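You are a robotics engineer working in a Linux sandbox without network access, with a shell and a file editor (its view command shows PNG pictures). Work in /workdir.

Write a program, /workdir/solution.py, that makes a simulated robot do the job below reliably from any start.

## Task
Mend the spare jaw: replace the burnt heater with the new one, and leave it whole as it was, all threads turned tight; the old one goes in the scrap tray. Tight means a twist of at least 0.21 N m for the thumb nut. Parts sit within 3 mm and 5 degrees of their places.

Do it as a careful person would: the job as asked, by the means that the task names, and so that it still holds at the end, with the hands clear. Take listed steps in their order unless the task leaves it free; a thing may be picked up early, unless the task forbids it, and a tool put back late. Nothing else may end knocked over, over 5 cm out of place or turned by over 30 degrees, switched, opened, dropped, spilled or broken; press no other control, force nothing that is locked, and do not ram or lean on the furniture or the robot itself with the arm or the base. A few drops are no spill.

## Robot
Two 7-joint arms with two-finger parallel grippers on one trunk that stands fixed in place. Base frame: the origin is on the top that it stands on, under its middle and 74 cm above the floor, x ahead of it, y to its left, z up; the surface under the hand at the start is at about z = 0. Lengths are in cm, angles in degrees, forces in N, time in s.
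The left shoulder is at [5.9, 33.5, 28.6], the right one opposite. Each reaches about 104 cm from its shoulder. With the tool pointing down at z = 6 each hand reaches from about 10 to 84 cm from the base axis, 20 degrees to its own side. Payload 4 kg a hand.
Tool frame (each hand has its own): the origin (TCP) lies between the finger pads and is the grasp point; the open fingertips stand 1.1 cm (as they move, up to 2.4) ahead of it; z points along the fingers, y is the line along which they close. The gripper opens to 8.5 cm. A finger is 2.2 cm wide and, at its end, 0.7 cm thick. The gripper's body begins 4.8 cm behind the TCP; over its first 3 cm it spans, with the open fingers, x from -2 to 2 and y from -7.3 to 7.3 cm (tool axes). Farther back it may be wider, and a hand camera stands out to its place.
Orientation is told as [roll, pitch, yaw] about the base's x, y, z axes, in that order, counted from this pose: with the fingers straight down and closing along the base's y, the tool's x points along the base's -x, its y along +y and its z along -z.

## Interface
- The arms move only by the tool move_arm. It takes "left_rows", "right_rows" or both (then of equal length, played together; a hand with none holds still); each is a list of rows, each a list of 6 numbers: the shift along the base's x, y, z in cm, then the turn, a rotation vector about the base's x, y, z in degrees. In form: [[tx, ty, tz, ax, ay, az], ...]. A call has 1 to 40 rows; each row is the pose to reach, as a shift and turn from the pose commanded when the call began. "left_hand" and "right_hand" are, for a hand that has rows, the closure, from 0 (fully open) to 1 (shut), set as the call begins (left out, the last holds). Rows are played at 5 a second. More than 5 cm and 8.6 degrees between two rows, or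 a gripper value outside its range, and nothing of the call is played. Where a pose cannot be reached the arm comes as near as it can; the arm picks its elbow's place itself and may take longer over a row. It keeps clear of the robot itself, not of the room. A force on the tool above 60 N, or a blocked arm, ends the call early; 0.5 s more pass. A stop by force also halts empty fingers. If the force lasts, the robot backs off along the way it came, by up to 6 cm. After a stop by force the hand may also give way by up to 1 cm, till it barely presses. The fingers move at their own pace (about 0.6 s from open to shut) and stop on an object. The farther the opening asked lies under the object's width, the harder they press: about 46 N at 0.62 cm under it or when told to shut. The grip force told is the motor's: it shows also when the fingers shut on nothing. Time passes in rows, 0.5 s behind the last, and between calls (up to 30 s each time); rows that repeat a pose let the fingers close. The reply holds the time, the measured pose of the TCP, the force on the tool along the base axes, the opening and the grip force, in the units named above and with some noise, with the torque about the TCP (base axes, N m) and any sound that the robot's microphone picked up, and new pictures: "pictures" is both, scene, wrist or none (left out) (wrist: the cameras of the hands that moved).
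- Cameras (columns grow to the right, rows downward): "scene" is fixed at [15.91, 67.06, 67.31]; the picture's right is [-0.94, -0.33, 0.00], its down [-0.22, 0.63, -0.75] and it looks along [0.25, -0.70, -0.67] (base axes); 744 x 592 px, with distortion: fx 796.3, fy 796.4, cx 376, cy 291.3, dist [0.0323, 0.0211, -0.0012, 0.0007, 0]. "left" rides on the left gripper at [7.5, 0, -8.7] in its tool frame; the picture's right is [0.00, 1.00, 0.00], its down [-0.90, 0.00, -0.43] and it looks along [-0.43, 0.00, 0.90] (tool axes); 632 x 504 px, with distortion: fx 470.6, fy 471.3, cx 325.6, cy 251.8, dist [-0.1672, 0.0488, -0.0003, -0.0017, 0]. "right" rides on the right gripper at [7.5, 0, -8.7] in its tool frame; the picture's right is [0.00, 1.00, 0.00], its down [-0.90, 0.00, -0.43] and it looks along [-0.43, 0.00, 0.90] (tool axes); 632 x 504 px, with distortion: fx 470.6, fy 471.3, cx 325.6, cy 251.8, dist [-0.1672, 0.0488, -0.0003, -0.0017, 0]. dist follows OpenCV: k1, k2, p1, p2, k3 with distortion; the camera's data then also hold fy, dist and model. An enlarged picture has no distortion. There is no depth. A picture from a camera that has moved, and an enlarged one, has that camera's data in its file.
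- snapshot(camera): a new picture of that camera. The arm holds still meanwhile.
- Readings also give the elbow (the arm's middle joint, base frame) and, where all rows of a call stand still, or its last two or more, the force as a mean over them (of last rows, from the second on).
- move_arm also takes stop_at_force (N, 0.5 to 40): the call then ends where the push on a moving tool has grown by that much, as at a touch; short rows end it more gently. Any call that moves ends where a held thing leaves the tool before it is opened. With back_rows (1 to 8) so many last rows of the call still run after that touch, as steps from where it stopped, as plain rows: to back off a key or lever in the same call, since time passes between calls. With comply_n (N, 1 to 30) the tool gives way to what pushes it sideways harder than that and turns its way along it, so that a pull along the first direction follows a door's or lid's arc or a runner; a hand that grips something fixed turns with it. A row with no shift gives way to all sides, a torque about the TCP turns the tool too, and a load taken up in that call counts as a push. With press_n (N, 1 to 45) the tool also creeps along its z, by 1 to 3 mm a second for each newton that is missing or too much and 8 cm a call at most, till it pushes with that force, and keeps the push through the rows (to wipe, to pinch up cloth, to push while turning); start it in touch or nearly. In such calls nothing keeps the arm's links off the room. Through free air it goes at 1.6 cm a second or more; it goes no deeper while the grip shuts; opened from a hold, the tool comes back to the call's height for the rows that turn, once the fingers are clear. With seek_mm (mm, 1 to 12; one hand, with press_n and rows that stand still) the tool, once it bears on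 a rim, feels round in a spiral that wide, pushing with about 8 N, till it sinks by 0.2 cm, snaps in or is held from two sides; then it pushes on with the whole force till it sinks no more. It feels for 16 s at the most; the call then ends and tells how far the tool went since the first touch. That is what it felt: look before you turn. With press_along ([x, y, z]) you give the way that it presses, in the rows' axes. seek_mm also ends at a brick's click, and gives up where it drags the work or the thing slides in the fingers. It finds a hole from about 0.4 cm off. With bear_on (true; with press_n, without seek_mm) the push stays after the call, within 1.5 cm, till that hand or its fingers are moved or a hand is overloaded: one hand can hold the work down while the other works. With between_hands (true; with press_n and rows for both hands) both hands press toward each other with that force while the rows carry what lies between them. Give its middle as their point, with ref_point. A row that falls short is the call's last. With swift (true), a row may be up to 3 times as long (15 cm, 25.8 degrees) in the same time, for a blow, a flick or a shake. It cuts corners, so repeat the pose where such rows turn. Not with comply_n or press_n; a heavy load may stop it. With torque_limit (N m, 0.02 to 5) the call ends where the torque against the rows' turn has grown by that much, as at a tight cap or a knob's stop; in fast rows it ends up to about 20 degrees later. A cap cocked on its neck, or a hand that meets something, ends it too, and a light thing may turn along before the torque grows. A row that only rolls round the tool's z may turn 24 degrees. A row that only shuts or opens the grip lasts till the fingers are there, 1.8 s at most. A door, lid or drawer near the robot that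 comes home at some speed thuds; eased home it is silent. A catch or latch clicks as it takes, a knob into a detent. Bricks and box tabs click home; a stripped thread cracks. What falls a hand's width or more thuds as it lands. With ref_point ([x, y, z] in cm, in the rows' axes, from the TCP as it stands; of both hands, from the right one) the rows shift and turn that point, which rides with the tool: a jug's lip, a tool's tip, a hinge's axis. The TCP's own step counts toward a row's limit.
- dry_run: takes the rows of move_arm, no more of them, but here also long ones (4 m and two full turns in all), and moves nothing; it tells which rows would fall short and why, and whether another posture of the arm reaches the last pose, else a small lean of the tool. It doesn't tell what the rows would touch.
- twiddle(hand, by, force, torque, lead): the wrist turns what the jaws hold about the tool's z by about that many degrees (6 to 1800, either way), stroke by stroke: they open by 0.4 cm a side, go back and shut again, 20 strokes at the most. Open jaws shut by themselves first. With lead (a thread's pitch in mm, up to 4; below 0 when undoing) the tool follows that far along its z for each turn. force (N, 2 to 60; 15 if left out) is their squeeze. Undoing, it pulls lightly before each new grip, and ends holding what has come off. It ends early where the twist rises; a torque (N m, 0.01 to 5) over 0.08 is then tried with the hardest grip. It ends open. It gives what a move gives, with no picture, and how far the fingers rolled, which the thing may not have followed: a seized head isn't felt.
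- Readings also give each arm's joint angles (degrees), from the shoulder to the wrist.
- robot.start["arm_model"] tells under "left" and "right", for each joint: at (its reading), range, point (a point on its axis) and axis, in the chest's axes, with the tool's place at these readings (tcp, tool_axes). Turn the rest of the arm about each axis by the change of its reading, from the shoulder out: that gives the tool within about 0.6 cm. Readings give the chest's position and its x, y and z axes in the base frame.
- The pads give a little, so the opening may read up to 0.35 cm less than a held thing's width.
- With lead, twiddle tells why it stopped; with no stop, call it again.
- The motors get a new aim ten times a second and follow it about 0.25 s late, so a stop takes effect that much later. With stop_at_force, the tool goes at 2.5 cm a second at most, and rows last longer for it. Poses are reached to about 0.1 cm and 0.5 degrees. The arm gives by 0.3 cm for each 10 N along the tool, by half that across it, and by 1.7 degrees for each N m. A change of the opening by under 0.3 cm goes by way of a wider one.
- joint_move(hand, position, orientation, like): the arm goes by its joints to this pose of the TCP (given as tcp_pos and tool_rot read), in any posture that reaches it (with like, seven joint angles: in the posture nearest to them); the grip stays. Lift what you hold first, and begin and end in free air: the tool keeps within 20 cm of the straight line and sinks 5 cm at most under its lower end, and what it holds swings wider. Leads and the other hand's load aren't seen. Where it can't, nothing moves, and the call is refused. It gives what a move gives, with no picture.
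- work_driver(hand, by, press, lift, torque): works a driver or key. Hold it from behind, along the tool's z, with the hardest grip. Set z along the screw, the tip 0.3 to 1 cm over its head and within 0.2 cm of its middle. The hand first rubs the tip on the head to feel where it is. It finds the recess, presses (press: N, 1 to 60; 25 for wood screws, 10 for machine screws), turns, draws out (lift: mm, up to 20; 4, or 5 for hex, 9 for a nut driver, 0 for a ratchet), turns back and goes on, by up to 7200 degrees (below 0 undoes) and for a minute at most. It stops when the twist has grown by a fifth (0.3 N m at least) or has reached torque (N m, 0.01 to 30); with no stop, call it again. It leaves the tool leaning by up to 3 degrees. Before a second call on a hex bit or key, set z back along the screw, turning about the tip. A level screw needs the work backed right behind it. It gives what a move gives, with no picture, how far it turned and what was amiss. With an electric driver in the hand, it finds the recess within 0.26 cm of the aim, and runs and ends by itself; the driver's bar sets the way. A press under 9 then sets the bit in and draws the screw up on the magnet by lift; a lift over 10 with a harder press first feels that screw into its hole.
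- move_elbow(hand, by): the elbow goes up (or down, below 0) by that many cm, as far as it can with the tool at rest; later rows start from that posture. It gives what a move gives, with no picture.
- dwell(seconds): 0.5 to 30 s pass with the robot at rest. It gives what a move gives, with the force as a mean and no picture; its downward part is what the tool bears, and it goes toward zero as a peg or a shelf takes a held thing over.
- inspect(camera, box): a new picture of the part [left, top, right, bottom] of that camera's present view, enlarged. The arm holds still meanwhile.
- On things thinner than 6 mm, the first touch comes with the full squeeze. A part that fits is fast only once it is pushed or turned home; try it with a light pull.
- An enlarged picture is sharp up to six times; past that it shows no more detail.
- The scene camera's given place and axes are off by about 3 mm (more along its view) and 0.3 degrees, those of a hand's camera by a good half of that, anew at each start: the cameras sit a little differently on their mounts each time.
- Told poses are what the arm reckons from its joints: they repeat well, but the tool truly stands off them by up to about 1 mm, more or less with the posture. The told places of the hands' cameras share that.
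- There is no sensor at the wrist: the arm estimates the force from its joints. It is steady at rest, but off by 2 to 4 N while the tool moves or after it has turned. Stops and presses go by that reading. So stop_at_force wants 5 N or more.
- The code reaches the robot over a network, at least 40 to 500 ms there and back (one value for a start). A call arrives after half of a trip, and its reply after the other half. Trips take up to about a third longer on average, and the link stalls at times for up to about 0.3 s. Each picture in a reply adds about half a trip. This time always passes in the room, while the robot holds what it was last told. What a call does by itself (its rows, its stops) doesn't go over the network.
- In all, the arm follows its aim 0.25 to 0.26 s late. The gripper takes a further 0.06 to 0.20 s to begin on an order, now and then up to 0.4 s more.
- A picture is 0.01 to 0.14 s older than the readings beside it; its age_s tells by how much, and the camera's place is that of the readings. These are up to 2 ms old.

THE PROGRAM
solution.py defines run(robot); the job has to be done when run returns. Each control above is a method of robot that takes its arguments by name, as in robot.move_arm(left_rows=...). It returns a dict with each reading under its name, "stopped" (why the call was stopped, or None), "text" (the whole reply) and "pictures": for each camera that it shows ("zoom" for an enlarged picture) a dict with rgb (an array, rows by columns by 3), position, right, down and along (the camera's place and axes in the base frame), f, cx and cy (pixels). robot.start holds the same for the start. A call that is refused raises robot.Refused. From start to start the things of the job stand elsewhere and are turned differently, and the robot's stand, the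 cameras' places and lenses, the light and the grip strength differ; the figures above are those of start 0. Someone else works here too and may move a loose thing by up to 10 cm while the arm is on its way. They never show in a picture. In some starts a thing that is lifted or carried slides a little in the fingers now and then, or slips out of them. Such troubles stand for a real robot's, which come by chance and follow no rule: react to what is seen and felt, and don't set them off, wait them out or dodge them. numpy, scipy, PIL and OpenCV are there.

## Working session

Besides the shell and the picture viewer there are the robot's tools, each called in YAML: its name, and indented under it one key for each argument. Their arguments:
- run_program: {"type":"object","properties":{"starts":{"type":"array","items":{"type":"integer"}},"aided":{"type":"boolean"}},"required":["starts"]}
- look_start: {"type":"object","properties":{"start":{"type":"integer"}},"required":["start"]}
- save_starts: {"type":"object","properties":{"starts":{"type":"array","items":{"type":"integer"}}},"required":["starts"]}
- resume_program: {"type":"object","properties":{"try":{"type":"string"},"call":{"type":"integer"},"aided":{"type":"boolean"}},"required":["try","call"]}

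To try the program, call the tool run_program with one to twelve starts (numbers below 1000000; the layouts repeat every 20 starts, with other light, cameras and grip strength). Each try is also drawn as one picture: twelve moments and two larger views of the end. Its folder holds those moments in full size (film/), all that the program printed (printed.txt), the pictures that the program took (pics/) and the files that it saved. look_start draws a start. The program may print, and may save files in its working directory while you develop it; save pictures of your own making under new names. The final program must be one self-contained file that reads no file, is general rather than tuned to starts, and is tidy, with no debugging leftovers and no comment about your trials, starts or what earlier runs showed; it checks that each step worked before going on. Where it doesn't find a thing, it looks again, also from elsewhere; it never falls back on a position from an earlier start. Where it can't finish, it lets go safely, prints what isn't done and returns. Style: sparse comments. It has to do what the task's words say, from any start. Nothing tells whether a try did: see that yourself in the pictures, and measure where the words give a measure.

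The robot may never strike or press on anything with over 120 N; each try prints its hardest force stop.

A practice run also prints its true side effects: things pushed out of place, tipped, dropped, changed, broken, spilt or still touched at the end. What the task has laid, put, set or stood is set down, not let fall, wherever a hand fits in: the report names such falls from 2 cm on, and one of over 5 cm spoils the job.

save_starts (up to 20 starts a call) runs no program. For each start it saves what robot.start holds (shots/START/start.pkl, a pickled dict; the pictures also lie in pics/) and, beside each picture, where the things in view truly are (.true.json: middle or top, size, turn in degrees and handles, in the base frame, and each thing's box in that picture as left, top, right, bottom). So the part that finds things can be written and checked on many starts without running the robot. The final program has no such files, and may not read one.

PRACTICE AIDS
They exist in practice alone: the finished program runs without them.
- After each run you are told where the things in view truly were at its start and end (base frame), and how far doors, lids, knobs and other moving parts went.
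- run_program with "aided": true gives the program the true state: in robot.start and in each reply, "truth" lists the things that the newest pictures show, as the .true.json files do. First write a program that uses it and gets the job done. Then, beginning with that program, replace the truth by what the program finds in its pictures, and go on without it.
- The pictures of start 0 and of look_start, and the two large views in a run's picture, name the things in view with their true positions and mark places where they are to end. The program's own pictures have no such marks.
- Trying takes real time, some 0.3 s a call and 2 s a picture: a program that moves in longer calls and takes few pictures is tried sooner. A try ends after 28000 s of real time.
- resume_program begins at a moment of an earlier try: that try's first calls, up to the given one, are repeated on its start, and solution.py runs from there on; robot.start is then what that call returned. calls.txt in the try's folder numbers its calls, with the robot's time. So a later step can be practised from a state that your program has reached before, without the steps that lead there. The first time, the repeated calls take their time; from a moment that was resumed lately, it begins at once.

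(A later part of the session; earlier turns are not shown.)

```bash
cd /workdir && cat src/job.py
```

```text
SEAT, BENCH, TRAY, HAND, LOST = "on the jaw", "on the bench", "in the scrap tray", "in the hand", "lost"
STROKE = 176.0
LEAD = 0.125 * STROKE / 360
STUD_TOP = 8.3
NUDGES = [(0, 0), (0.12, 0), (-0.12, 0), (0, 0.12), (0, -0.12), (0.24, 0), (-0.24, 0), (0, 0.22), (0, -0.22)]


@dataclass(eq=False)
class Part:
    kind: Kind
    home: np.ndarray
    pose: np.ndarray
    place: str
    z: float


def holds_for(kind, pitches):
    """How a part sits in a hand that took it at each pitch: its origin in the tool's frame, and that pitch."""
    pitches = np.asarray(pitches, float)
    depth = np.where((pitches == 0) | kind.dark, kind.bite, 0.15) + 1.1 * np.abs(np.sin(np.radians(pitches)))
    return np.c_[UP * TIP - depth[:, None] * tool_axes(0, pitches)[:, 2], pitches]


def hand_poses(poses, z, holds):
    """Where the hand must be for a held part to stand level in these poses."""
    offset = (tool_axes(poses[..., 2], holds[..., 3]) @ holds[..., :3, None])[..., 0]
    pitch = np.broadcast_to(holds[..., 3], poses.shape[:-1])
    return np.concatenate([at_height(poses, z) - offset, np.stack([poses[..., 2], pitch], -1)], -1)


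def turned(poses, angle):
    return poses + [0, 0, 0, angle, 0]


class Job:
    def __init__(self, robot):
        self.robot = robot
        self.room = Room()
        self.arms = [Arm(robot, side, self.room) for side in ("right", "left")]
        self.arm = self.main = self.arms[0]
        self.jaw = self.tray = self.hold = None

    # Getting about

    def plan(self, routes, costs, arms, opening=WIDE, load=0.0):
        plans = []
        for arm in arms:
            extra = 0 if arm is self.arm or self.arm.parked else 6
            plans += arm.planner.choose(arm, routes, costs + extra, opening, load, swing=self.arm.load is None)
        return sorted(plans, key=lambda plan: plan.cost)

    def approach(self, plans, opening=None):
        """Bring a hand to the start of the best route that the arm confirms it can follow."""
        tried = []
        for plan in plans:
            if len(tried) == 5:
                break
            if any(plan.arm is arm and np.abs(plan.route - route).max() < 8 for arm, route in tried):
                continue
            if plan.posture is None and (plan.arm.parked or tried and self.arm.load is None):
                continue
            tried.append((plan.arm, plan.route))
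            if plan.arm is not self.arm:
                self.arm.park()
                self.arm = plan.arm
            if plan.posture is not None:
                self.arm.swing(plan.posture)
            lead = at_height(self.arm.pose, max(self.arm.pose[2], CARRY))
            if self.arm.can_follow(np.vstack([lead, plan.route])):
                self.arm.go(lead)
                self.arm.go(plan.route[0], opening=opening)
                return plan
        return None

    def look_from(self, poses, costs, arms):
        if not self.approach(self.plan(poses[:, None], costs, arms), WIDE):
            return None
        view = self.arm.look()
        self.room.carve(view)
        return view

    def look_at(self, point, distance, yaws, arms):
        yaws, pitches = np.array(list(product(yaws, (0, -15, 15, -30, 30))), float).T
        eye = CAMERA + distance * np.array([-0.36, 0, 0.93])
        poses = np.c_[[*point[:2], 0] - tool_axes(yaws, pitches) @ eye, yaws, pitches]
        return self.look_from(poses, np.abs(pitches) / 5, arms)

    def look_round(self, arm):
        """Pictures of the whole bench from high up."""
        for yaw in (0, 90, 180, 270)[::arm.sign]:
            poses = np.array([[x, -5 * arm.sign, HIGH, yaw, 0] for x in (33, 38)], float)
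            view = self.look_from(poses, np.array([0.0, 3.0]), [arm])
            if view:
                yield view

    # Finding things

    def put(self, part, place, pose=None, z=0.0):
        part.place, part.z = place, z
        part.pose = part.pose if pose is None else np.array(pose, float)
        self.room.note(part, [Box(part.pose, part.kind.half, part.kind.height)] if place == BENCH else [])

    def set_jaw(self, pose):
        self.jaw = pose
        terminal = pose + turn_z(pose[2]) @ [0, 3.6, 0]
        self.room.note("jaw", [Box(pose, (11.5, 5.5), 0.8), Box(pose, (8.3, 2.5), 9.0), Box(terminal, (2.7, 1.1), 3.0)])

    def set_tray(self, pose):
        self.tray = pose
        self.room.note("tray", [Box(pose, TRAY_HALF, 3.0)])

    def sight(self, part, view, centre, radius):
        """Look for a part on the bench in one picture, and note where it is."""
        kind, found = part.kind, []
        for score, *guess in part_candidates(view, kind, centre, radius):
            if score < 0.6 or self.room.gap_to_things(at_height(guess, 0), without=part) < 0.3:
                continue
            pose, quality = fit_part(view, kind, guess)
            if quality > 0.55 and score + quality > 1.45:
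                found.append((score + quality - 0.01 * np.linalg.norm(pose[:2] - centre), pose))
        if not found:
            return False
        pose = max(found, key=lambda entry: entry[0])[1]
        pose[2] = part.pose[2] + (0 if kind.round else wrap(pose[2] - part.pose[2], 180))
        self.put(part, BENCH, pose)
        return True

    def find(self, part):
        """Search for a part: first round where it last was, from several sides, then all over the bench."""
        self.put(part, LOST)
        centre = part.pose[:2]
        for distance, turn_by in ((34, 0), (34, 180), (42, 90), (42, 270)):
            yaws = self.arm.pose[3] + turn_by + np.array([-40, 0, 40])
            view = self.look_at(centre, distance, yaws, self.arms)
            if view and self.sight(part, view, centre, 19):
                return
        for arm in self.arms:
            for view in self.look_round(arm):
                if self.sight(part, view, (35, 0), 50):
                    return
        raise Mishap("it is nowhere to be seen")

    def survey(self):
        for arm in self.arms:
            arm.move(at_height(arm.pose, 42))
        for arm in self.arms:
            arm.park()
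        views = [View(self.robot.snapshot(camera="scene")["pictures"]["scene"])]
        self.room.carve(views[0])
        for arm in self.arms:
            views += self.look_round(arm)
            jaw, tray = find_jaw(views), find_tray(views)
            if jaw is not None and tray is not None:
                break
        else:
            raise Mishap("the jaw or the scrap tray cannot be found")
        self.set_jaw(jaw)
        self.set_tray(tray)
        self.room.put_wall(turn_z(jaw[2])[:, 1])
        return views

    def choose_main(self, heater):
        """Pick the arm that will work on the jaw. It must reach both nuts; the rest can be handed over."""
        moves = [(self.seated_part(NUT, along), BENCH, 200) for along in (-STUD, STUD)]
        moves += [(self.seated_part(BURNT), TRAY, 40), (heater, SEAT, 40)]

        def effort(arm):
            self.main = arm
            cramped = max(0, 36 - np.linalg.norm(arm.planner.shoulder - self.jaw[:2]))
            costs = [min([plan.cost for plan in self.pick_plans(part, goal)] + [most]) for part, goal, most in moves]
            return sum(costs) + 5 * cramped

        self.arm.park()
        self.main = min(self.arms, key=effort)

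    def measure_jaw(self):
        """Look at the jaw from four sides, to learn its pose and how the working hand's camera sits."""
        arm = self.main
        for shift in (0, 45):
            views = []
            for side, distance in ((-130, 35), (-45, 41), (45, 31), (130, 41)):
                yaws = arm.planner.azimuth(self.jaw) + 180 + side + shift + np.array([-15, 0, 15])
                view = self.look_at(self.jaw, distance, yaws, [arm])
                if view:
                    views.append(view)
            found = [pose for pose in (find_jaw([view], self.jaw[:2], 12) for view in views) if pose is not None]
            if len(views) > 2 and found:
                jaw, mount, quality = calibrate(views, np.r_[np.median(found, 0)[:2], self.jaw[2]])
                if quality > 0.78:
                    arm.mount = mount
                    return self.set_jaw(jaw)
        raise Mishap("the jaw cannot be measured")

    def seated_part(self, kind, along=0.0):
        home = self.jaw + turn_z(self.jaw[2]) @ [along, 0, 0]
        return Part(kind, home, home.copy(), SEAT, kind.seat)

    # Choosing where and how

    def targets(self, part, goal):
        """Poses in which a part may be set down, with their height and costs."""
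        kind = part.kind
        turns = range(0, 360, 30) if kind.round else (0,) if kind is BAR else (0, 180)
        if goal == SEAT:
            return part.home + np.outer(turns, UP), kind.seat, np.zeros(len(turns))
        if goal == TRAY:
            local = np.array(list(product((0, -2.2, 2.2), (0, -1.2, 1.2), (0, -20, 20, 180, 160, 200))))
            costs = np.abs(np.c_[local[:, :2], wrap(local[:, 2], 180)]) @ [0.7, 1.5, 0.1]
            return self.tray + local @ turn_z(self.tray[2]).T, TRAY_FLOOR, costs
        yaws = self.jaw[2] + np.array((0,) if kind.round else (0, 45, 90, 135))
        poses, width = self.room.spots(part, self.jaw[:2], yaws)
        reach = np.array([np.linalg.norm(poses[:, :2] - arm.planner.shoulder, axis=1) for arm in self.arms])
        awkward = np.maximum(np.abs(reach - 46) - 14, 0)
        costs = 0.25 * np.linalg.norm(poses[:, :2] - self.jaw[:2], axis=1) + 1.5 * np.maximum(5 - width, 0)
        costs += awkward[self.arms.index(self.main)] + 0.1 * awkward.sum(0) + 0.4 * np.maximum(14 - poses[:, 0], 0)
        best = np.argsort(costs)[:60:2]
        turns = range(0, 360, 60) if kind.round else (0, 180)
        return np.vstack([poses[best] + UP * angle for angle in turns]), 0.0, np.tile(costs[best], len(turns))

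    @staticmethod
    def delivery(part, goal, poses, z, holds):
        down = hand_poses(poses, z, holds)
        stroke = STROKE if part.kind is NUT and goal == SEAT else 0
        return np.stack([at_height(down, CARRY), down, turned(down, -stroke)], 1)

    def pick_plans(self, part, goal):
        """Plans to take a part in such a way that it can then be brought to the goal."""
        kind = part.kind
        upright = goal == SEAT or part.place == SEAT and kind is not BURNT
        pitches = (0,) if upright else (0, 12, -12, 24, -24, 36)
        turns = range(0, 360, 30) if kind.round else (0, 180)
        poses, z, costs = self.targets(part, goal)
        angle, pitch, target = np.array(list(product(turns, pitches, range(len(poses))))).T
        holds = holds_for(kind, pitch)
        down = hand_poses(part.pose + np.outer(angle, UP), part.z, holds)
        freed = turned(down, STROKE if kind is NUT and part.place == SEAT else 0)
        taking = np.stack([at_height(down, CARRY), down, freed, at_height(freed, CARRY)], 1)
        ends = poses[target] + np.outer(angle, UP) * (kind is BAR)
        routes = np.concatenate([taking, self.delivery(part, goal, ends, z, holds)], 1)
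        arms = [self.main] if SEAT in (goal, part.place) else self.arms
        return self.plan(routes, costs[target] + np.abs(pitch) / 3, arms, kind.opening, kind.half[0] - kind.half[1])

    def delivery_plans(self, part, goal):
        if goal == SEAT and (self.arm is not self.main or abs(self.hold[3]) > 10):
            return []
        kind = part.kind
        poses, z, costs = self.targets(part, goal)
        routes = self.delivery(part, goal, poses, z, self.hold)
        return self.plan(routes, costs, [self.arm], kind.opening, kind.half[0] - kind.half[1])

    # Handling parts

    def bring(self, part, goal):
        """Take a part to the goal from wherever it is, by way of the bench if need be."""
        for _ in range(10):
            try:
                self.back_off()
                if self.arm.load is None:
                    self.pick(part, goal)
                if self.arm.load and self.deliver(part, goal):
                    return
            except Mishap as mishap:
                print(f"{part.kind.name}: {mishap}")
        raise Mishap(f"the {part.kind.name} could not be put {goal}")

    def back_off(self):
        """Take stock of what the hand holds, and raise it clear of the work."""
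        arm = self.arm
        if arm.load and not arm.grips(arm.load):
            self.put(arm.load, LOST, [*arm.tcp[:2], arm.load.pose[2]])
            arm.load = None
        if not arm.load and arm.reading("gripper_force") > 10:
            arm.grip(arm.width + 1.2)
        if arm.tcp[2] < CARRY - 0.5:
            arm.move(at_height(arm.pose, CARRY), 1.0)

    def pick(self, part, goal):
        kind = part.kind
        if part.place == LOST:
            self.find(part)
        plan = self.approach(self.pick_plans(part, goal), kind.opening)
        if not plan and goal != BENCH:
            plan = self.approach(self.pick_plans(part, BENCH), kind.opening)
        if not plan:
            if part.place == BENCH:
                self.find(part)
            raise Mishap("no way to take it was found")
        arm, down = self.arm, plan.route[1]
        hold = holds_for(kind, down[4:])[0]
        if not kind.round and abs(wrap(down[3] - part.pose[2])) > 90:
            part.home = part.home + 180 * UP
        self.put(part, part.place, [*part.pose[:2], down[3]], part.z)
        if part.place == BENCH:
            if not self.line_up(part, hold):
                return
            down = hand_poses(part.pose, 0.0, hold)
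        if arm.lower(down[2], 0.4, 9) > down[2] + 0.3:
            raise Mishap("the fingers met something on the way down")
        arm.go(down)
        arm.grip(0)
        if not arm.grips(part):
            raise Mishap("the fingers did not close on it")
        if kind is NUT and part.place == SEAT:
            self.unscrew(part)
        step = 0.5 if part.place == SEAT else 2.0
        self.arm.load, self.hold = part, hold
        self.put(part, HAND)
        arm.go(at_height(arm.pose, CARRY), step)

    def line_up(self, part, hold):
        """Watch a part from ever closer till it lies still under the hand. False if it has moved far."""
        arm, planned = self.arm, part.pose
        for attempt in range(6):
            before = part.pose
            view = arm.look()
            if not self.sight(part, view, before[:2], 12):
                self.put(part, LOST)
                return False
            if np.abs((part.pose - planned) / [1.5, 1.5, 10]).max() > 1:
                self.room.carve(view)
                return False
            down = hand_poses(part.pose, 0.0, hold)
            arm.go(at_height(down, down[2] + 4.2))
            if attempt and np.abs((part.pose - before) / [0.2, 0.2, 2]).max() < 1:
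                return True
        return False

    def check_hold(self, part):
        """See how the part sits in the fingers. False if it cannot be made out there."""
        view = self.arm.look()
        tool, tcp = view.tool
        rot, origin = tool @ tool_axes(0, self.hold[3]).T, tcp + tool @ self.hold[:3]
        (along, _, up, pitch, _), quality = fit_held(view, part.kind, rot, origin)
        if quality < 0.45:
            return False
        if abs(up) < 0.15 and abs(pitch) < 2.5:
            ray = (view.position - origin) @ rot - UP * part.kind.height
            along, up, pitch = along - up * ray[0] / ray[2], 0.0, 0.0
        self.hold = self.hold + [*(rot @ [along, 0, up] @ tool), -pitch]
        return True

    def deliver(self, part, goal):
        """Carry the held part to the goal, or else to the bench. Tells whether it is at the goal."""
        plan = self.approach(self.delivery_plans(part, goal))
        if plan and goal == SEAT:
            if self.fit(part, np.r_[part.home[:2], plan.route[1, 3]]):
                return self.verify_seat(part)
            plan = None
        place = goal if plan else BENCH
        plan = plan or self.approach(self.delivery_plans(part, BENCH))
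        if not plan:
            raise Mishap("no place to set it down was found")
        self.set_down(part, place, plan.route[1])
        return part.place == goal

    def let_go(self, part, place, pose, z):
        self.arm.load = None
        self.put(part, place, pose, z)
        self.arm.grip(part.kind.opening)

    def set_down(self, part, place, down):
        arm, kind = self.arm, part.kind
        floor = TRAY_FLOOR if place == TRAY else 0.0
        pose = at_height(down[:3] + tool_axes(*down[3:]) @ self.hold[:3], down[3])
        seen = self.check_hold(part)
        down = hand_poses(pose, floor, self.hold)
        arm.go(at_height(down, down[2] + (1.2 if seen else 3.0) + 2.5 * (place == TRAY)))
        if arm.lower(down[2] - 0.35, 0.18) > down[2] + (0.8 if seen else 2.0):
            self.room.note(object(), [Box(pose, (1.0, 1.0), 2.0)])
            raise Mishap("something is in the way where it was to be set down")
        self.let_go(part, place, pose, floor)
        arm.go(at_height(arm.pose, CARRY))
        if place == BENCH and not self.sight(part, arm.look(), pose[:2], 12):
            self.find(part)
        if place == TRAY:
            self.verify_tray(part)

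    def verify_tray(self, part):
        view = self.look_at(part.pose, 33, range(0, 360, 45), [self.arm]) or self.arm.look()
        tray = find_tray([view], part.pose[:2], 15)
        if tray is not None:
            self.set_tray(tray)
        pose, quality = fit_part(view, part.kind, part.pose, TRAY_FLOOR, 1.0)
        inside = np.abs(at_height(pose - self.tray, 0) @ turn_z(self.tray[2]))[:2] < [3.8, 4.0]
        if quality < 0.4 or not inside.all():
            self.put(part, LOST)

    # Work on the jaw

    def fit(self, part, pose):
        """Lower the held part into its seat, feeling about a little if it does not go in."""
        arm, kind = self.arm, part.kind
        entry = kind.seat + 1.0 if kind is HEATER else STUD_TOP + 0.5
        for nudge in [(0, 0)] * (kind is NUT) + NUDGES:
            if not self.check_hold(part):
                return False
            aim = pose + turn_z(pose[2]) @ [*nudge, 0]
            above = hand_poses(aim, entry, self.hold)
            arm.go(at_height(above, arm.pose[2]))
            arm.go(above)
            if kind is NUT:
                if self.start_thread(part, above):
                    return self.tighten(part, pose)
            else:
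                seated = hand_poses(aim, kind.seat, self.hold)[2]
                if arm.lower(seated - 0.25) < seated + 0.2:
                    self.let_go(part, SEAT, pose, kind.seat)
                    return True
            arm.go(at_height(arm.pose, above[2]), 0.5)
        return False

    def verify_seat(self, part):
        arm = self.arm
        arm.go(at_height(arm.pose, arm.pose[2] + 1.5))
        (along, across, up, pitch, _), quality = fit_held(arm.look(), part.kind, *flat(part.pose, part.z))
        arm.go(at_height(arm.pose, CARRY))
        return quality > 0.3 and np.hypot(along, across) < 0.4 and up < 0.3 and abs(pitch) < 5

    def is_caught(self, lift):
        """Pull at the nut in the fingers; tells whether a thread holds it."""
        arm = self.arm
        start = arm.pose
        arm.move(at_height(start, start[2] + lift), 0.2)
        if arm.lag < 0.22:
            return False
        arm.move(start, 0.2)
        return True

    def unscrew(self, part):
        arm = self.arm
        start = arm.pose
        for stroke in range(1, 21):
            risen = at_height(start, start[2] + LEAD * min(stroke, 13))
            arm.twist(turned(risen, STROKE), 0.4, opening=0)
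            if not arm.grips(part):
                raise Mishap("it is no longer in the fingers")
            if arm.lag < 0.25 and not self.is_caught(0.4):
                return
            arm.twist(risen, opening=3.8)
        raise Mishap("it does not come off its stud")

    def start_thread(self, part, above):
        arm = self.arm
        arm.lower(above[2] - 1.2, 0.1, 6)
        arm.twist(turned(arm.pose, -STROKE), -0.25, wait=0)
        return self.is_caught(0.6)

    def tighten(self, part, pose):
        """Run a started nut down its stud, stroke by stroke, and turn it tight."""
        arm = self.arm
        self.let_go(part, SEAT, pose, NUT.seat)
        start = hand_poses(pose, NUT.seat, holds_for(NUT, [0])[0])
        for stroke in range(20):
            level = at_height(start, start[2] + LEAD * max(11 - stroke, 0))
            arm.twist(level, opening=3.8)
            arm.grip(0)
            if not arm.grips(part):
                raise Mishap("the fingers did not close on it")
            if not arm.twist(turned(level, -STROKE), -LEAD, wait=0, torque_limit=0.25):
                arm.call("twiddle", hand=arm.side, by=90, force=30, lead=1.25, torque=0.35)
                arm.sync()
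                if "torque asked" in arm.reply["text"]:
                    return True
        raise Mishap("it does not get tight")

    # The job

    def work(self, steps):
        """Do the job; each step is struck off the list once it is done."""
        views = self.survey()
        heater = Part(HEATER, self.jaw, self.jaw.copy(), LOST, 0.0)
        if not any(self.sight(heater, view, (35, 0), 50) for view in views[::-1]):
            self.find(heater)
        self.choose_main(heater)
        self.measure_jaw()
        heater.home = self.jaw
        if not self.pick_plans(heater, SEAT):
            self.bring(heater, BENCH)
        nuts, sleeves = ([self.seated_part(kind, along) for along in (-STUD, STUD)] for kind in (NUT, SLEEVE))
        bar, burnt = self.seated_part(BAR), self.seated_part(BURNT)
        for spot in self.targets(bar, BENCH)[0][:1]:
            self.room.note(bar, [Box(spot, BAR.half, 0.0)])
        moves = [([*nuts, *sleeves, bar], BENCH), ([burnt], TRAY), ([heater], SEAT), ([bar, *sleeves], SEAT), (nuts, SEAT)]
        for parts, goal in moves:
            for part in parts:
                self.bring(part, goal)
            steps.pop(0)

    def finish(self):
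        """Set down whatever is still in the hand, and take the hands away."""
        self.back_off()
        if self.arm.load:
            self.bring(self.arm.load, BENCH)
        self.arm.park()


def run(robot):
    steps = ["take the jaw apart", "put the burnt heater in the scrap tray", "fit the new heater",
             "put the bar and the sleeves back", "tighten both thumb nuts"]
    job = Job(robot)
    for stage in (lambda: job.work(steps), job.finish):
        try:
            stage()
        except Mishap as mishap:
            print(f"Stopped: {mishap}.")
    print(f"Not done: {'; '.join(steps)}." if steps else "The jaw is mended.")
```

```bash
cd /workdir && cat dev/fake.py dev/trace.py dev/t_locate.py dev/cases.py dev/lib.py dev/fakeall.sh dev/show.sh dev/pic.py
```

```text
"""Crude stand-in robot: checks logic and planning only. usage: fake.py layouts..."""
exec(open('/workdir/dev/pre.py').read())
import io, contextlib
HEAT={9:(24,24,60),10:(14.5,24.7,120)}
class Fake:
    class Refused(Exception): pass
    def __init__(s,n,heater=None):
        s.start=pickle.load(open(f'/workdir/shots/{n}/start.pkl','rb')); s.t=0; T=truth(n); s.J=jaw_truth(n)
        s.ch={a:Chain(s.start['arm_model'][a],s.start) for a in ('left','right')}
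        s.q={a:np.array([s.start[a+'_joint angles']],float) for a in s.ch}; s.w={a:8.5 for a in s.ch}; s.cmd={a:s.fk(a) for a in s.ch}
        h=heater or HEAT.get(n) or (*T['new heater']['centre'][:2],T['new heater']['yaw'])
        ax=turn_z(s.J[2])[:,0]; s.tray=s.J+25*ax; s.leaf=T['leaflet']
        s.P=[dict(k=k,p=s.J+ax*a,z=k.seat,th=12 if k is NUT else 0) for k,a in ((NUT,-STUD),(NUT,STUD),(SLEEVE,-STUD),(SLEEVE,STUD),(BAR,0),(BURNT,0))]+[dict(k=HEATER,p=np.array(h,float),z=0,th=0)]
        s.held=None; s.swings=0
    def fk(s,a): P,_,R=s.ch[a].frames(s.q[a]); return P[0,7],R[0]
    def reply(s,text='',stopped=None,dz=0):
        r=dict(time=s.t,text=text,stopped=stopped)
        for a in s.ch:
            p,R=s.fk(a); r.update({a+'_tcp_pos':(p+[0,0,dz]).round(2).tolist(),a+'_tool_rot':Rotation.from_matrix(R@DOWN).as_euler('xyz',degrees=True).round(1).tolist(),a+'_joint angles':s.q[a][0].round(1).tolist(),a+'_grip_width':s.w[a],a+'_wrist_force':0,a+'_gripper_force':40*(s.w[a]<1 or s.held is not None),a+'_moment':[0,0,0]})
        return r
    def follow(s,a,rows,q):
        p,R=s.cmd[a]; bad=False; c=s.ch[a]
        for r in rows:
            for i in range(6): q,e=c.step(q,(p+r[:3])[None],(turn(r[3:])@R)[None]); q=np.clip(q,*c.limits.T)
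            bad|=e[0]>.2
        return q,bad,(p+r[:3],turn(r[3:])@R)
    def dry_run(s,**k):
        a='left' if 'left_rows' in k else 'right'; assert len(k[a+'_rows'])<=40
        rows=np.vstack([np.zeros(6),k[a+'_rows']]); fine=[]
        for u,v in zip(rows,rows[1:]):
            for f in np.linspace(0,1,7)[1:]: fine.append(u+f*(v-u))
        return dict(text='out of reach' if s.follow(a,fine,s.q[a])[1] else 'every row is in reach')
    def move_arm(s,**k):
        a='left' if 'left_rows' in k else 'right'; rows=np.array(k[a+'_rows']); assert 1<=len(rows)<=40
        for u,v in zip(np.vstack([np.zeros(6),rows]),rows):
            d=turn_between(turn(u[3:]),turn(v[3:])); assert np.linalg.norm((v-u)[:3])<=5 and (np.linalg.norm(d)<=8.6 or np.hypot(*d[:2])<.2 and abs(d[2])<24),(u,v)
        p,R=s.cmd[a]; tip=p+TIP*R[:,2]
        if a+'_hand' in k:
            w=8.6*(1-k[a+'_hand'])
            if w>1: s.held=None; s.w[a]=w
            elif not s.held:
                c=[x for x in s.P if np.linalg.norm(x['p'][:2]-tip[:2])<.6 and 0<tip[2]-x['z']<1.5]
                s.held=max(c,key=lambda x:x['z']) if c else None; s.w[a]=2*s.held['k'].half[1] if c else 0
        s.q[a],bad,s.cmd[a]=s.follow(a,rows,s.q[a]); s.t+=len(rows)/5+.8; h=s.held; dz=0; stop=None
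        if h:
            d=rows[-1]; h['p']=h['p']+[d[0],d[1],d[5]]; spin=round(d[5]/176)
            if h['th']>0 or (h['k'] is NUT and spin<0 and h['z']<8.3 and h['z']>7):
                h['th']-=spin
                if h['th']>12: h['th']=12; stop='torque'
                if h['th']>0: h['z']=7.4+(12-h['th'])*.061; dz=h['z']+.2+TIP-s.cmd[a][0][2]; dz=min(dz,0)
            else:
                h['z']+=d[2]
                ax=turn_z(s.J[2]); L=np.abs((h['p']-s.J)@ax)[:2]
                floor=(8.1 if h['k'] is NUT else h['k'].seat) if (L<[8,2]).all() else .5 if (np.abs((h['p']-s.tray)@ax)[:2]<[8,5]).all() else 0
                if h['z']<floor and 'stop_at_force' in k:
                    s.q[a],_,s.cmd[a]=s.follow(a,np.array([[0,0,floor-h['z'],0,0,0]]),s.q[a]); h['z']=floor; return s.reply("on the row's line",'force')
        return s.reply('out of reach' if bad else '',stop,dz)
    def twiddle(s,hand,**k): s.held=None; s.w[hand]=4.2; s.cmd[hand]=s.fk(hand); return s.reply('torque asked')
    def joint_move(s,hand,like,**k): s.q[hand]=np.array([like]); s.cmd[hand]=s.fk(hand); s.t+=4; s.swings+=1; return s.reply()
    def snapshot(s,camera):
        pic=dict(s.start['pictures'][camera])
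        if camera!='scene':
            p,R=s.fk(camera); t=np.radians(25.45); A=np.array([[0,1,0],[-np.cos(t),0,-np.sin(t)],[-np.sin(t),0,np.cos(t)]])@R.T
            pic.update(position=p+R@CAMERA,right=A[0],down=A[1],along=A[2])
        v=View(pic); im=np.zeros(v.rgb.shape,np.uint8)+100
        back=turn_z(s.J[2])[:,1]; g=np.mgrid[-14:100:4,-60:60:4].reshape(2,-1).T
        for c in g[g@back[:2]<(62 if back[0]>.5 else 42)]:
            Q=np.c_[c+np.array([[0,0],[4,0],[4,4],[0,4]]),np.zeros(4)]
            if (((Q-v.position)@v.axes[2])>8).all(): cv2.fillConvexPoly(im,v.project(Q).astype(np.int32),(80,110,90))
        def solid(Q):
            if (((Q-v.position)@v.axes[2])>3).all(): cv2.fillConvexPoly(im,cv2.convexHull(v.project(Q).astype(np.int32)),(100,100,100))
        def box(p,h,t): solid(np.array(list(product((-h[0],h[0]),(-h[1],h[1]),(0,t))))@turn_z(p[2]).T+[p[0],p[1],0])
        box(s.J,PLATE_HALF,.8); box(s.J,(8.3,2.5),9); box(s.tray,TRAY_HALF,3); box((-2,0,0),(9,4),11); box((6,33,0),(5,5),25); box((6,-33,0),(5,5),25)
        for x in np.arange(-21,21,6): solid(np.array([(x+u,y,z) for u in (0,6) for y,z in ((-9.5,0),(9.5,0),(4,26.5))])@turn_z(s.J[2]).T+[*s.leaf['centre'][:2],0])
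        for x in s.P:
            if x['z']<.2: box(x['p'],x['k'].half,1.7)
        pic['rgb']=im; return dict(text='',pictures={camera:pic})
def seen(v,p): return v.sees(np.array([[p[0],p[1],1.]]))[0]
def find_jaw(vs,*a): return F.J.copy()
def find_tray(vs,*a): return F.tray.copy() if any(seen(v,F.tray) for v in vs) else None
def calibrate(vs,j): return F.J.copy(),np.zeros(6),1
def fit_held(*a): return np.zeros(5),1
def fit_part(v,k,g,*a): return np.array(g,float),1
def part_candidates(v,k,c,r): return [(1,*x['p']) for x in F.P if x['k'] is k and abs(x['z'])<.3 and seen(v,x['p']) and np.linalg.norm(x['p'][:2]-c)<r]
exec(open('/workdir/dev/trace.py').read())
if __name__=='__main__':
  for n in sys.argv[1:]:
    n,*h=map(int,n.split(',')); F=Fake(n,h); os.makedirs(f'/tmp/fake/{n}',exist_ok=True); os.chdir(f'/tmp/fake/{n}')
    print(n,end=' '); t=_time.process_time(); run(F); L=open('log.txt').read()
    print('    sim %.0f cpu %.0f swings %d picks %d'%(F.t,_time.process_time()-t,F.swings,L.count('>> pick')),'costs',' '.join(a[0]+'%.0f'%float(b) for a,b in re.findall(r'approach .*Plan\((\w+) ([\d.]+)',L)),flush=True)


import sys, time as _time, traceback
_run = run
def _f(a): return np.round(np.asarray(a, float), 2).tolist()
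_seen = set()
def _changes(r):
    new = [str((t['name'][:6], t['centre'], t['yaw'], t['tilt'])) for t in r.get('truth', []) if 'centre' in t and 'leaf' not in t['name']]
    new = [x for x in new if x not in _seen]; _seen.update(new); return 'TRUTH ' + ' '.join(new) if new else ''
class _Proxy:
    def __init__(s, r): s._r, s.start, s.Refused, s.n = r, r.start, r.Refused, 0
    def __getattr__(s, name):
        def call(**kw):
            s.n += 1
            r = getattr(s._r, name)(**kw)
            side = kw.get('hand') or kw.get('camera') or ('left' if 'left_rows' in kw else 'right')
            known = ('time:', 'left_', 'right_', 'chest ', 'left joints allow', 'right joints allow')
            extra = ' | '.join(l[:260] for l in r['text'].split('\n') if l and not l.startswith(known))
            if name == 'snapshot':
                print('#%d snap' % s.n, side, _changes(r))
            elif name == 'dry_run':
                if 'every row' not in extra: print('#%d DRY' % s.n, extra)
            else:
                g = lambda k: r[side + '_' + k]
                o = {k: v for k, v in kw.items() if not k.endswith('rows') and k not in ('position', 'orientation', 'like', 'hand')}
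                print('#%d t%.0f' % (s.n, r['time']), name[:2], side[0], len(kw.get(side + '_rows', [])), {k[-6:]: round(v, 2) for k, v in o.items()} or '', g('tcp_pos'), g('tool_rot'), 'F', g('wrist_force'), 'Mz', g('moment')[2], 'w', g('grip_width'), 'j', [round(x) for x in g('joint angles')], ('!! ' + extra) if extra else '')
            return r
        return call
def _show(v):
    if isinstance(v, Part): return '%s<%s %s>' % (v.kind.name, v.place, _f(v.pose))
    if isinstance(v, Kind): return v.name
    if isinstance(v, Plan): return 'Plan(%s %.1f %s %s)' % (v.arm.side, v.cost, None if v.posture is None else np.round(v.posture).tolist(), np.round(v.route[[0, -1]]).tolist())
    if isinstance(v, (str, bool, np.bool_, type(None))): return str(v)
    if isinstance(v, (float, int, np.floating)): return '%.2f' % v
    if isinstance(v, np.ndarray): return str(_f(v)) if v.size < 10 and v.ndim == 1 else '.'
    if isinstance(v, (tuple, list)): return '(' + ' '.join(_show(x) for x in v[:4]) + ')' if not (v and isinstance(v[0], (Plan, View))) else '%d' % len(v)
    return '.'
def _wrap(f, name, before):
    def g(*a, **k):
        if before: print('>>', name, *[_show(x) for x in a if _show(x) != '.'])
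        t = _time.process_time(); r = f(*a, **k); t = _time.process_time() - t
        if not before: print('  =', name, *[_show(x) for x in a if _show(x) != '.'], '->', _show(r), '(%.1fs)' % t if t > 0.5 else '')
        return r
    return g
for _n in ('bring', 'find', 'unscrew', 'tighten', 'set_down', 'fit', 'pick'): setattr(Job, _n, _wrap(getattr(Job, _n), _n, True))
for _n in ('approach', 'plan', 'sight', 'verify_seat', 'is_caught'): setattr(Job, _n, _wrap(getattr(Job, _n), _n, False))
for _n in ('fit_held', 'fit_part', 'calibrate', 'find_jaw', 'find_tray', 'part_candidates'): globals()[_n] = _wrap(globals()[_n], _n, False)
def run(robot):
    out = sys.stdout; sys.stdout = open('log.txt', 'w', buffering=1)
    try: _run(_Proxy(robot))
    except Exception: traceback.print_exc(file=sys.stdout)
    print('CPU %.0f' % _time.process_time())
    sys.stdout = out
    L = open('log.txt').read().split('\n')
    print(L[-3][:200], '|', L[-2], '|', [l[:60] for l in L if l.startswith(('thumb', 'spacer', 'crimp', 'new h', 'burnt'))][:4])
exec(''.join(open('/workdir/'+f).read() for f in ('src/head.py','src/kin.py','src/view.py','src/edges.py','src/things.py','src/find.py','src/room.py','dev/lib.py','dev/cases.py')))
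import time
KINDS={k.name:k for k in (NUT,SLEEVE,BAR,HEATER,BURNT)}
def known(c):
    J=c['jaw']; B=jaw_boxes(J)[:3]+tray_boxes(J+axes(J[2])@[25,0,0])+[Box(np.array([-1.8, 0, 0]), (9.5, 2.9), 11.5)]
    order=['new heater','thumb nut','spacer sleeve','crimp bar','burnt heater'].index(c['name'])
    if order<3: B.append(part_box(BAR,pose_at(J,4.9)))
    if order<4: B.append(part_box(BURNT,pose_at(J,4.3)))
    for k,o in ((SLEEVE,2),(NUT,1)):
        for s in (-1,1):
            if order<o or order==o and s==1 and c['index']==0: B.append(part_box(k,pose_at(J+axes(J[2])@[s*STUD,0,0],k.seat)))
    for name,t in c['others']: B.append(Box(np.r_[t[0][:2],t[1]],KINDS[name].half[:2],t[0][2]+1.5))
    return B
def draw(v,k,pose,s):
    rot=axes(*pose[3:]); P=v.project(k.outline((v.position-pose[:3])@rot).points@rot.T+pose[:3]); u=v.project(pose[:3])
    im=cv2.getRectSubPix(v.rgb,(2*s,2*s),tuple(map(float,u))); im=np.clip(cv2.resize(im,(300,300),interpolation=cv2.INTER_CUBIC),0,255).astype(np.uint8).copy()
    for p in (P-u)*150/s+149.5: cv2.circle(im,tuple(int(round(x)) for x in p),0,(255,0,255),-1)
    return im
if __name__=='__main__':
    C=cases(); ims=[]
    for i in map(int,sys.argv[2:]) if sys.argv[2:] else range(int(sys.argv[1][1]),len(C),2):
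      todo=[C[i]]
      if sys.argv[1][0]=='o':
        c=C[i]; me=(c['name'],(c['centre'],c['yaw'],c['tilt']))
        todo=[dict(c,name=n,centre=np.array(t[0]),yaw=t[1],tilt=t[2],others=[x for x in c['others'] if x[1] is not t]+[me],was=c['name']) for n,t in c['others'] if np.linalg.norm(np.array(t[0])-c['centre'])<13]
      for c in todo:
        V=views_of(c); k=KINDS[c['name']]; B=known(dict(c,name=c.get('was',c['name']))); gap=lambda p: np.min([b.distance(p) for b in B],0)
        t=time.process_time(); F=sorted([(*f,v) for v in (k,) for f in locate(V,v,C[i]['centre'][:2]+np.random.default_rng(i).uniform(-3,3,2)*(c is C[i]),14,gap)],key=lambda f:-f[1]); t=time.process_time()-t
        good=[f for f in F if np.linalg.norm(f[0][:3]-c['centre'])<.7]; bad=[f for f in F if np.linalg.norm(f[0][:3]-c['centre'])>=2]
        other=[f for f in F if good and f not in () and np.linalg.norm(f[0][:3]-c['centre'])<2 and (axes(*f[0][3:])[:,2]@axes(*good[0][0][3:])[:,2]<0 or f[2] is not good[0][2])] if k.top else []
        print(i,c['name'][:6],c['centre'],c['yaw'],c['tilt'],'| good',*([(good[0][0]-np.r_[c['centre'],0,0,0]).round(1),'%.2f'%good[0][1],'EDGE'*(good[0][2] is BAR_ON_EDGE)] if good else ['NONE']),*(['flip %.2f'%other[0][1]] if other else []),'| bad',*([bad[0][0].round(0),'%.2f'%bad[0][1]] if bad else []),'%.0fs'%t,flush=True)
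        if F: ims+=[draw(v,F[0][2],F[0][0],40 if k.round else 130) for v in V]+[np.zeros((300,300,3))]*(3-len(V))
    if ims: tile(ims[:24],6,'/tmp/m1.png')
"""cases(): the awkward landings of runs 018/019 with their wrist views"""
def cases():
    out = []
    for d in sorted(glob.glob('/workdir/runs/018_*') + glob.glob('/workdir/runs/019_*')):
        L = open(d + '/log.txt').read().split('\n')
        files = sorted((f for f in glob.glob(d + '/pics/*.png') if '/000_' not in f), key=lambda f: int(f.split('/')[-1].split('_')[0]))
        k = -1; cur = None; state = {}; who = None; homes = []
        for l in L:
            if re.match(r'#\d+ snap', l): k += 1
            if l.startswith('MOUNT'):
                side = l.split()[1]; mount, jaw = [np.array(json.loads(x)) for x in re.findall(r'\[[^]]*\]', l)]
            m = re.match(r'>> pick (.*)<on the jaw (\[.*\])>', l) or re.match(r'>> pick (new heater)()', l)
            if m: who = (m[1], m[2]); homes += [who] * (who not in homes)
            if l.startswith('DROP'):
                cur = None; t = eval(l.split(' to ')[1])
                if t: state[who] = t[0]
            if l.startswith('VIEW'):
                name, t = re.match(r'VIEW (.*?) (\[.*)', l).groups(); t = json.loads(t)
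                if cur is None:
                    cur = dict(run=d[-3:], name=name, centre=np.array(t[0]), yaw=t[1], tilt=t[2], files=[], mount=mount, jaw=jaw, side=side, others=[(w[0], t) for w, t in state.items() if w != who], index=sum(h[0] == name for h in homes) - 1); out.append(cur)
                cur['files'].append(files[k])
    return out
def views_of(c): return [View(load(f), c['mount'] if c['side'] in f.split('/')[-1] else None, 8.5) for f in c['files']]
import json, glob, os, pickle, sys, re
from PIL import Image
def load(path):
    d = json.load(open(path[:-4] + '.json')); d['rgb'] = np.array(Image.open(path).convert('RGB')); return d
def truth(n):
    T = {}
    for c in ('scene', 'left', 'right'):
        for t in json.load(open(f'/workdir/shots/{n % 20}/pics/000_{c}.true.json'))['things']: T.setdefault(t['name'], t)
    return T
def jaw_truth(n):
    T = truth(n); t = T['scrap'] if 'crimp bar' not in T else None
    if t: return np.array([t['top'][0], t['top'][1] + 25, -90.])
    t = T['crimp bar']; return np.array([*t['centre'][:2], t['yaw']])
def tile(ims, cols, out):
    h = max(i.shape[0] for i in ims); w = max(i.shape[1] for i in ims)
    m = np.zeros((h * ((len(ims) + cols - 1) // cols), w * cols, 3), np.uint8)
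    for k, i in enumerate(ims):
        i = np.clip(i, 0, 255).astype(np.uint8)
        if i.ndim == 2: i = np.dstack([i] * 3)
        m[k // cols * h:k // cols * h + i.shape[0], k % cols * w:k % cols * w + i.shape[1]] = i
    Image.fromarray(m).save(out)
np.set_printoptions(precision=2, suppress=True, linewidth=170)
export OMP_NUM_THREADS=1; cd /workdir; (python dev/fake.py 0 1 2 3 4 5 6 7 8 9 > /tmp/a.txt & python dev/fake.py 10 11 12 13 14 15 16 17 18 19 > /tmp/b.txt; wait); cat /tmp/a.txt /tmp/b.txt | paste - - | sed 's/The jaw is mended. | CPU [0-9]* | \[\]//' | cut -c1-220
#!/bin/sh
# show.sh run from to [width]
sed -n "$2,$3p" /workdir/runs/$1/log.txt | sed -E "s/ j \[[^]]*\]//; s/ F \[[^]]*\] Mz [-0-9.]*//; s/stopped in row ([0-9]+) \((right|left) hand\): the force on.*/F-stop \1/" | cut -c1-${4:-210}
"""pic.py run callno... -> prints picture files of those snapshot calls"""
import sys,glob,re
d='/workdir/runs/'+sys.argv[1]; L=[int(re.match(r'#(\d+)',l)[1]) for l in open(d+'/log.txt') if re.match(r'#\d+ snap',l)]
files=sorted((f for f in glob.glob(d+'/pics/*.png') if '/000_' not in f),key=lambda f:int(f.split('/')[-1].split('_')[0]))
print(' '.join(files[L.index(int(a))] for a in sys.argv[2:]))
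```

View /workdir/start0/pics/000_scene.png

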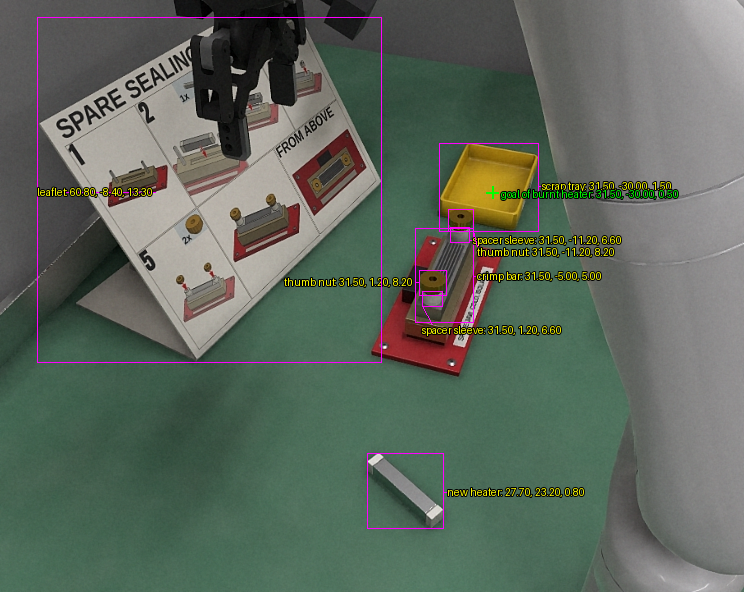

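```bash
cd /workdir && cat dev/drops.py dev/t_parts.py dev/t_cal.py dev/pre.py dev/tight.py; ls runs | tr '\n' ' '; cat runs/020_start500/printed.txt; ls runs/020_start500
```

```text
import json
def _work(self, steps):
    rng = np.random.default_rng(int(abs(self.robot.start['right_tcp_pos'][0]) * 1000))
    views = self.survey()
    heater = Part(HEATER, self.jaw, self.jaw.copy(), LOST, 0.0)
    if not any(self.sight(heater, view, (35, 0), 50) for view in views[::-1]): self.find(heater)
    self.choose_main(heater); self.measure_jaw(); heater.home = self.jaw
    print('MOUNT', self.main.side, self.main.mount.tolist(), self.jaw.tolist())
    nuts, sleeves = ([self.seated_part(kind, along) for along in (-STUD, STUD)] for kind in (NUT, SLEEVE))
    bar, burnt = self.seated_part(BAR), self.seated_part(BURNT)
    known = {}
    def truth(part):
        out = []
        for cam in ('scene', self.arm.side):
            for t in self.robot.snapshot(camera=cam).get('truth', []):
                if t['name'] == part.kind.name and 'centre' in t and t not in out: out.append(t)
        return out
    def cycle(part, goal, count):
        for k in range(count):
            self.back_off()
            for _ in range(3):
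                if not self.arm.load: self.pick(part, goal)
            arm = self.arm
            if not arm.load: return
            others = [t['centre'] for t in truth(part) if t['centre'][2] < 9.5]
            plans = self.delivery_plans(part, goal) or self.delivery_plans(part, BENCH)
            a, b = arm.pose, plans[0].route[0]
            share = rng.uniform(0, 1); p = a + share * (b - a)
            arm.go(p)
            arm.load = None; arm.grip(2 * part.kind.half[1] + 0.7); self.robot.dwell(seconds=4)
            arm.go(at_height(arm.pose, 24), opening=WIDE)
            T = [t for t in truth(part) if all(np.linalg.norm(np.subtract(t['centre'], c)) > .3 for c in others)]
            print('DROP', part.kind.name, 'from', _f(p), 'to', [(t['centre'], t['yaw'], t['tilt']) for t in T])
            self.put(part, LOST)
            if not T: return
            t = T[0]; c = np.array(t['centre']); tilt = t['tilt']
            plain = c[2] < 1.1 and (min(tilt, 180 - tilt) < 3 and part.kind is not BAR or tilt < 3)
            if not plain:
                yaw = arm.pose[3]
                for dist, by in ((30, 0), (30, 120), (30, 240)):
                    if self.look_at(c, dist, yaw + by + np.array([-30, 0, 30]), [self.arm]): print('VIEW', part.kind.name, json.dumps([t['centre'], t['yaw'], t['tilt']]))
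                self.room.note(part, [Box(np.r_[c[:2], t['yaw']], part.kind.half, c[2] + 1.5)])
                return
            self.put(part, BENCH, [*c[:2], t['yaw']])
            goal = SEAT if part.kind is not BURNT else TRAY
    for part, goal, n in ((heater, SEAT, 2), (nuts[0], BENCH, 4), (nuts[1], BENCH, 4), (sleeves[0], BENCH, 4), (sleeves[1], BENCH, 4), (bar, BENCH, 3), (burnt, TRAY, 2)):
        try: cycle(part, goal, n)
        except (Mishap, IndexError) as m:
            print('MISHAP', part.kind.name, m)
            try:
                self.back_off()
                if self.arm.load: self.bring(part, BENCH)
            except Mishap: pass
    steps.clear()
Job.work = _work
exec(open('dev/data8.py').read())
res={};ims={}
for it in items:
    kind=K[it['key']]; c=it['c']; v=View(load(it['f']),it['m'],it['w'])
    if c[2]<1.3:
        cs=[s for s in part_candidates(v,kind,c[:2],12) if np.hypot(s[1]-c[0],s[2]-c[1])<2]
        if not cs: continue
        y,q=fit_part(v,kind,cs[0][1:])
        e=np.r_[(y[:2]-c[:2])@turn_z(it['hy'])[:2,:2],0 if kind.round else wrap(y[2]-it['yaw'],180)]
        k=('table',kind.name); res.setdefault(k,[]).append([*e,cs[0][0],q]); R,o=flat(y)
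    elif it['F']>20:
        R=turn_z(it['hy']+180); o=c-[0,0,1.0 if kind is BAR else .8]
        y,q=fit_held(v,kind,R,o); k=('held',kind.name)
        res.setdefault(k,[]).append([*y,q]); R,o=R@turn([0,y[3],y[4]]),o+R@y[:3]
    else: continue
    ims.setdefault(k,{}).setdefault(it['n'],overlay(v,kind,R,o,(330,110) if not kind.round else (130,130)))
for k,r in res.items():
    r=np.array(r); m=np.median(r,0); print(k,len(r),'med',m,'mad',1.48*np.median(abs(r-m),0),'min',np.sort(r[:,-1])[:3])
tile(list(ims['table','new heater'].values())[:4]+list(ims['held','new heater'].values())[:4],8,'pics/m1.png')
tile(sum([list(ims[a,b].values())[:7] for a,b in (('table','spacer sleeve'),('held','spacer sleeve'),('held','thumb nut'))],[]),7,'pics/m2.png')
exec(open('/workdir/dev/pre.py').read())
def nominal(side,n=0):
    s=pickle.load(open(f'/workdir/shots/{n}/start.pkl','rb')); p=s['pictures'][side]; v=View(p)
    R=Rotation.from_euler('xyz',s[side+'_tool_rot'],degrees=True).as_matrix()@DOWN
    return (v.told_position-s[side+'_tcp_pos'])@R, v.told_axes@R
NOM={s:nominal(s) for s in ('left','right')}
def tool_of(v):
    CP,CA=NOM[v.side]
    R=v.told_axes.T@CA; return R, v.told_position-R@CP
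def calviews(d):
    L=open(d+'/log.txt').read().split('\n'); k=[i for i,l in enumerate(L) if '= calibrate' in l][0]
    snaps=[i for i in range(k) if ' snap ' in L[i]][-4:]
    allsn=[i for i,l in enumerate(L) if ' snap ' in l]
    files=sorted(f for f in glob.glob(d+'/pics/*.png') if '/000' not in f)
    out=[]
    for i in snaps:
        v=View(load(files[allsn.index(i)]),None,8.51); v.side='left' if 'left' in files[allsn.index(i)] else 'right'
        m=[l for l in L[:i] if re.match(r'#\d+ t\d+ ',l)][-1]; a=re.findall(r'\[([-\d., ]+)\]',m)
        out.append((v,np.array(eval(a[0])),Rotation.from_euler('xyz',eval(a[1]),degrees=True).as_matrix()@DOWN))
    return out
if __name__=='__main__':
  for n in range(4): print(nominal('left',n)[0],nominal('right',n)[0])
  for d in sorted(glob.glob('/workdir/runs/014_*')):
    n=int(d.split('start')[1]); C=calviews(d); J=jaw_truth(n)
    print(n,'mismatch',[(np.round(np.abs(tool_of(v)[1]-p).max(),2),np.round(np.abs(turn_between(tool_of(v)[0],R)).max(),2)) for v,p,R in C].__repr__().replace('np.float64',''))
    views=[c[0] for c in C]; j,m,q=calibrate(views,[tool_of(v) for v in views],J+[.1,.1,0]); print('    ',j-J,m,'%.2f'%q)
exec(''.join(open('/workdir/'+f).read() for f in ('src/head.py','src/kin.py','src/view.py','src/edges.py','src/things.py','src/find.py','src/room.py','src/plan.py','src/arm.py','src/job.py','dev/lib.py')))
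import time

_tighten = Job.tighten
def _probe(self, part, pose):
    r = _tighten(self, part, pose); arm = self.arm
    def yaw():
        t = [t for t in self.robot.snapshot(camera=arm.side).get('truth', []) if t['name'].startswith('thumb') and np.hypot(*(np.array(t['centre'][:2]) - pose[:2])) < 1]
        return t[0]['yaw'] if t else None
    a = yaw()
    arm.call("twiddle", hand=arm.side, by=45, force=30, lead=1.25, torque=0.35); arm.sync(); txt = arm.reply['text'][-110:].replace('\n', ' ')
    b = yaw()
    arm.twist(turned(arm.pose, 30), opening=3.8); arm.grip(0); f = arm.reading('gripper_force'); arm.twist(turned(arm.pose, -30), wait=0); arm.grip(4.2); arm.sync()
    print('TIGHT', a, b, yaw(), f, txt)
    return r
Job.tighten = _probe
002_start0 003_start0 004_start0 005_start0 005_start19 005_start2 005_start8 006_start0 007_start0 007_start2 007_start22 007_start23 007_start3 007_start8 008_start0 008_start20 008_start40 008_start42 008_start43 008_start48 008_start60 008_start62 008_start63 008_start68 009_start100 009_start102 009_start108 009_start116 009_start119 009_start120 009_start122 009_start128 010_start204 010_start205 010_start206 010_start210 010_start211 010_start213 010_start214 010_start215 011_start300 011_start301 011_start302 011_start304 011_start305 011_start310 011_start311 011_start313 011_start314 011_start315 011_start317 011_start318 012_start313 013_start313 014_start300 014_start301 014_start302 014_start304 014_start305 014_start311 014_start313 014_start315 014_start317 014_start318 014_start403 014_start409 015_start300 016_start300 017_start400 017_start401 017_start402 017_start404 017_start406 017_start407 017_start408 017_start412 017_start416 017_start419 018_start400 019_start401 019_start402 019_start404 019_start406 019_start407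 019_start408 019_start412 019_start416 019_start419 019_start423 020_start500 020_start502 021_start502 The jaw is mended.
calls.txt
film
film.png
pics
printed.txt
solution.py
```

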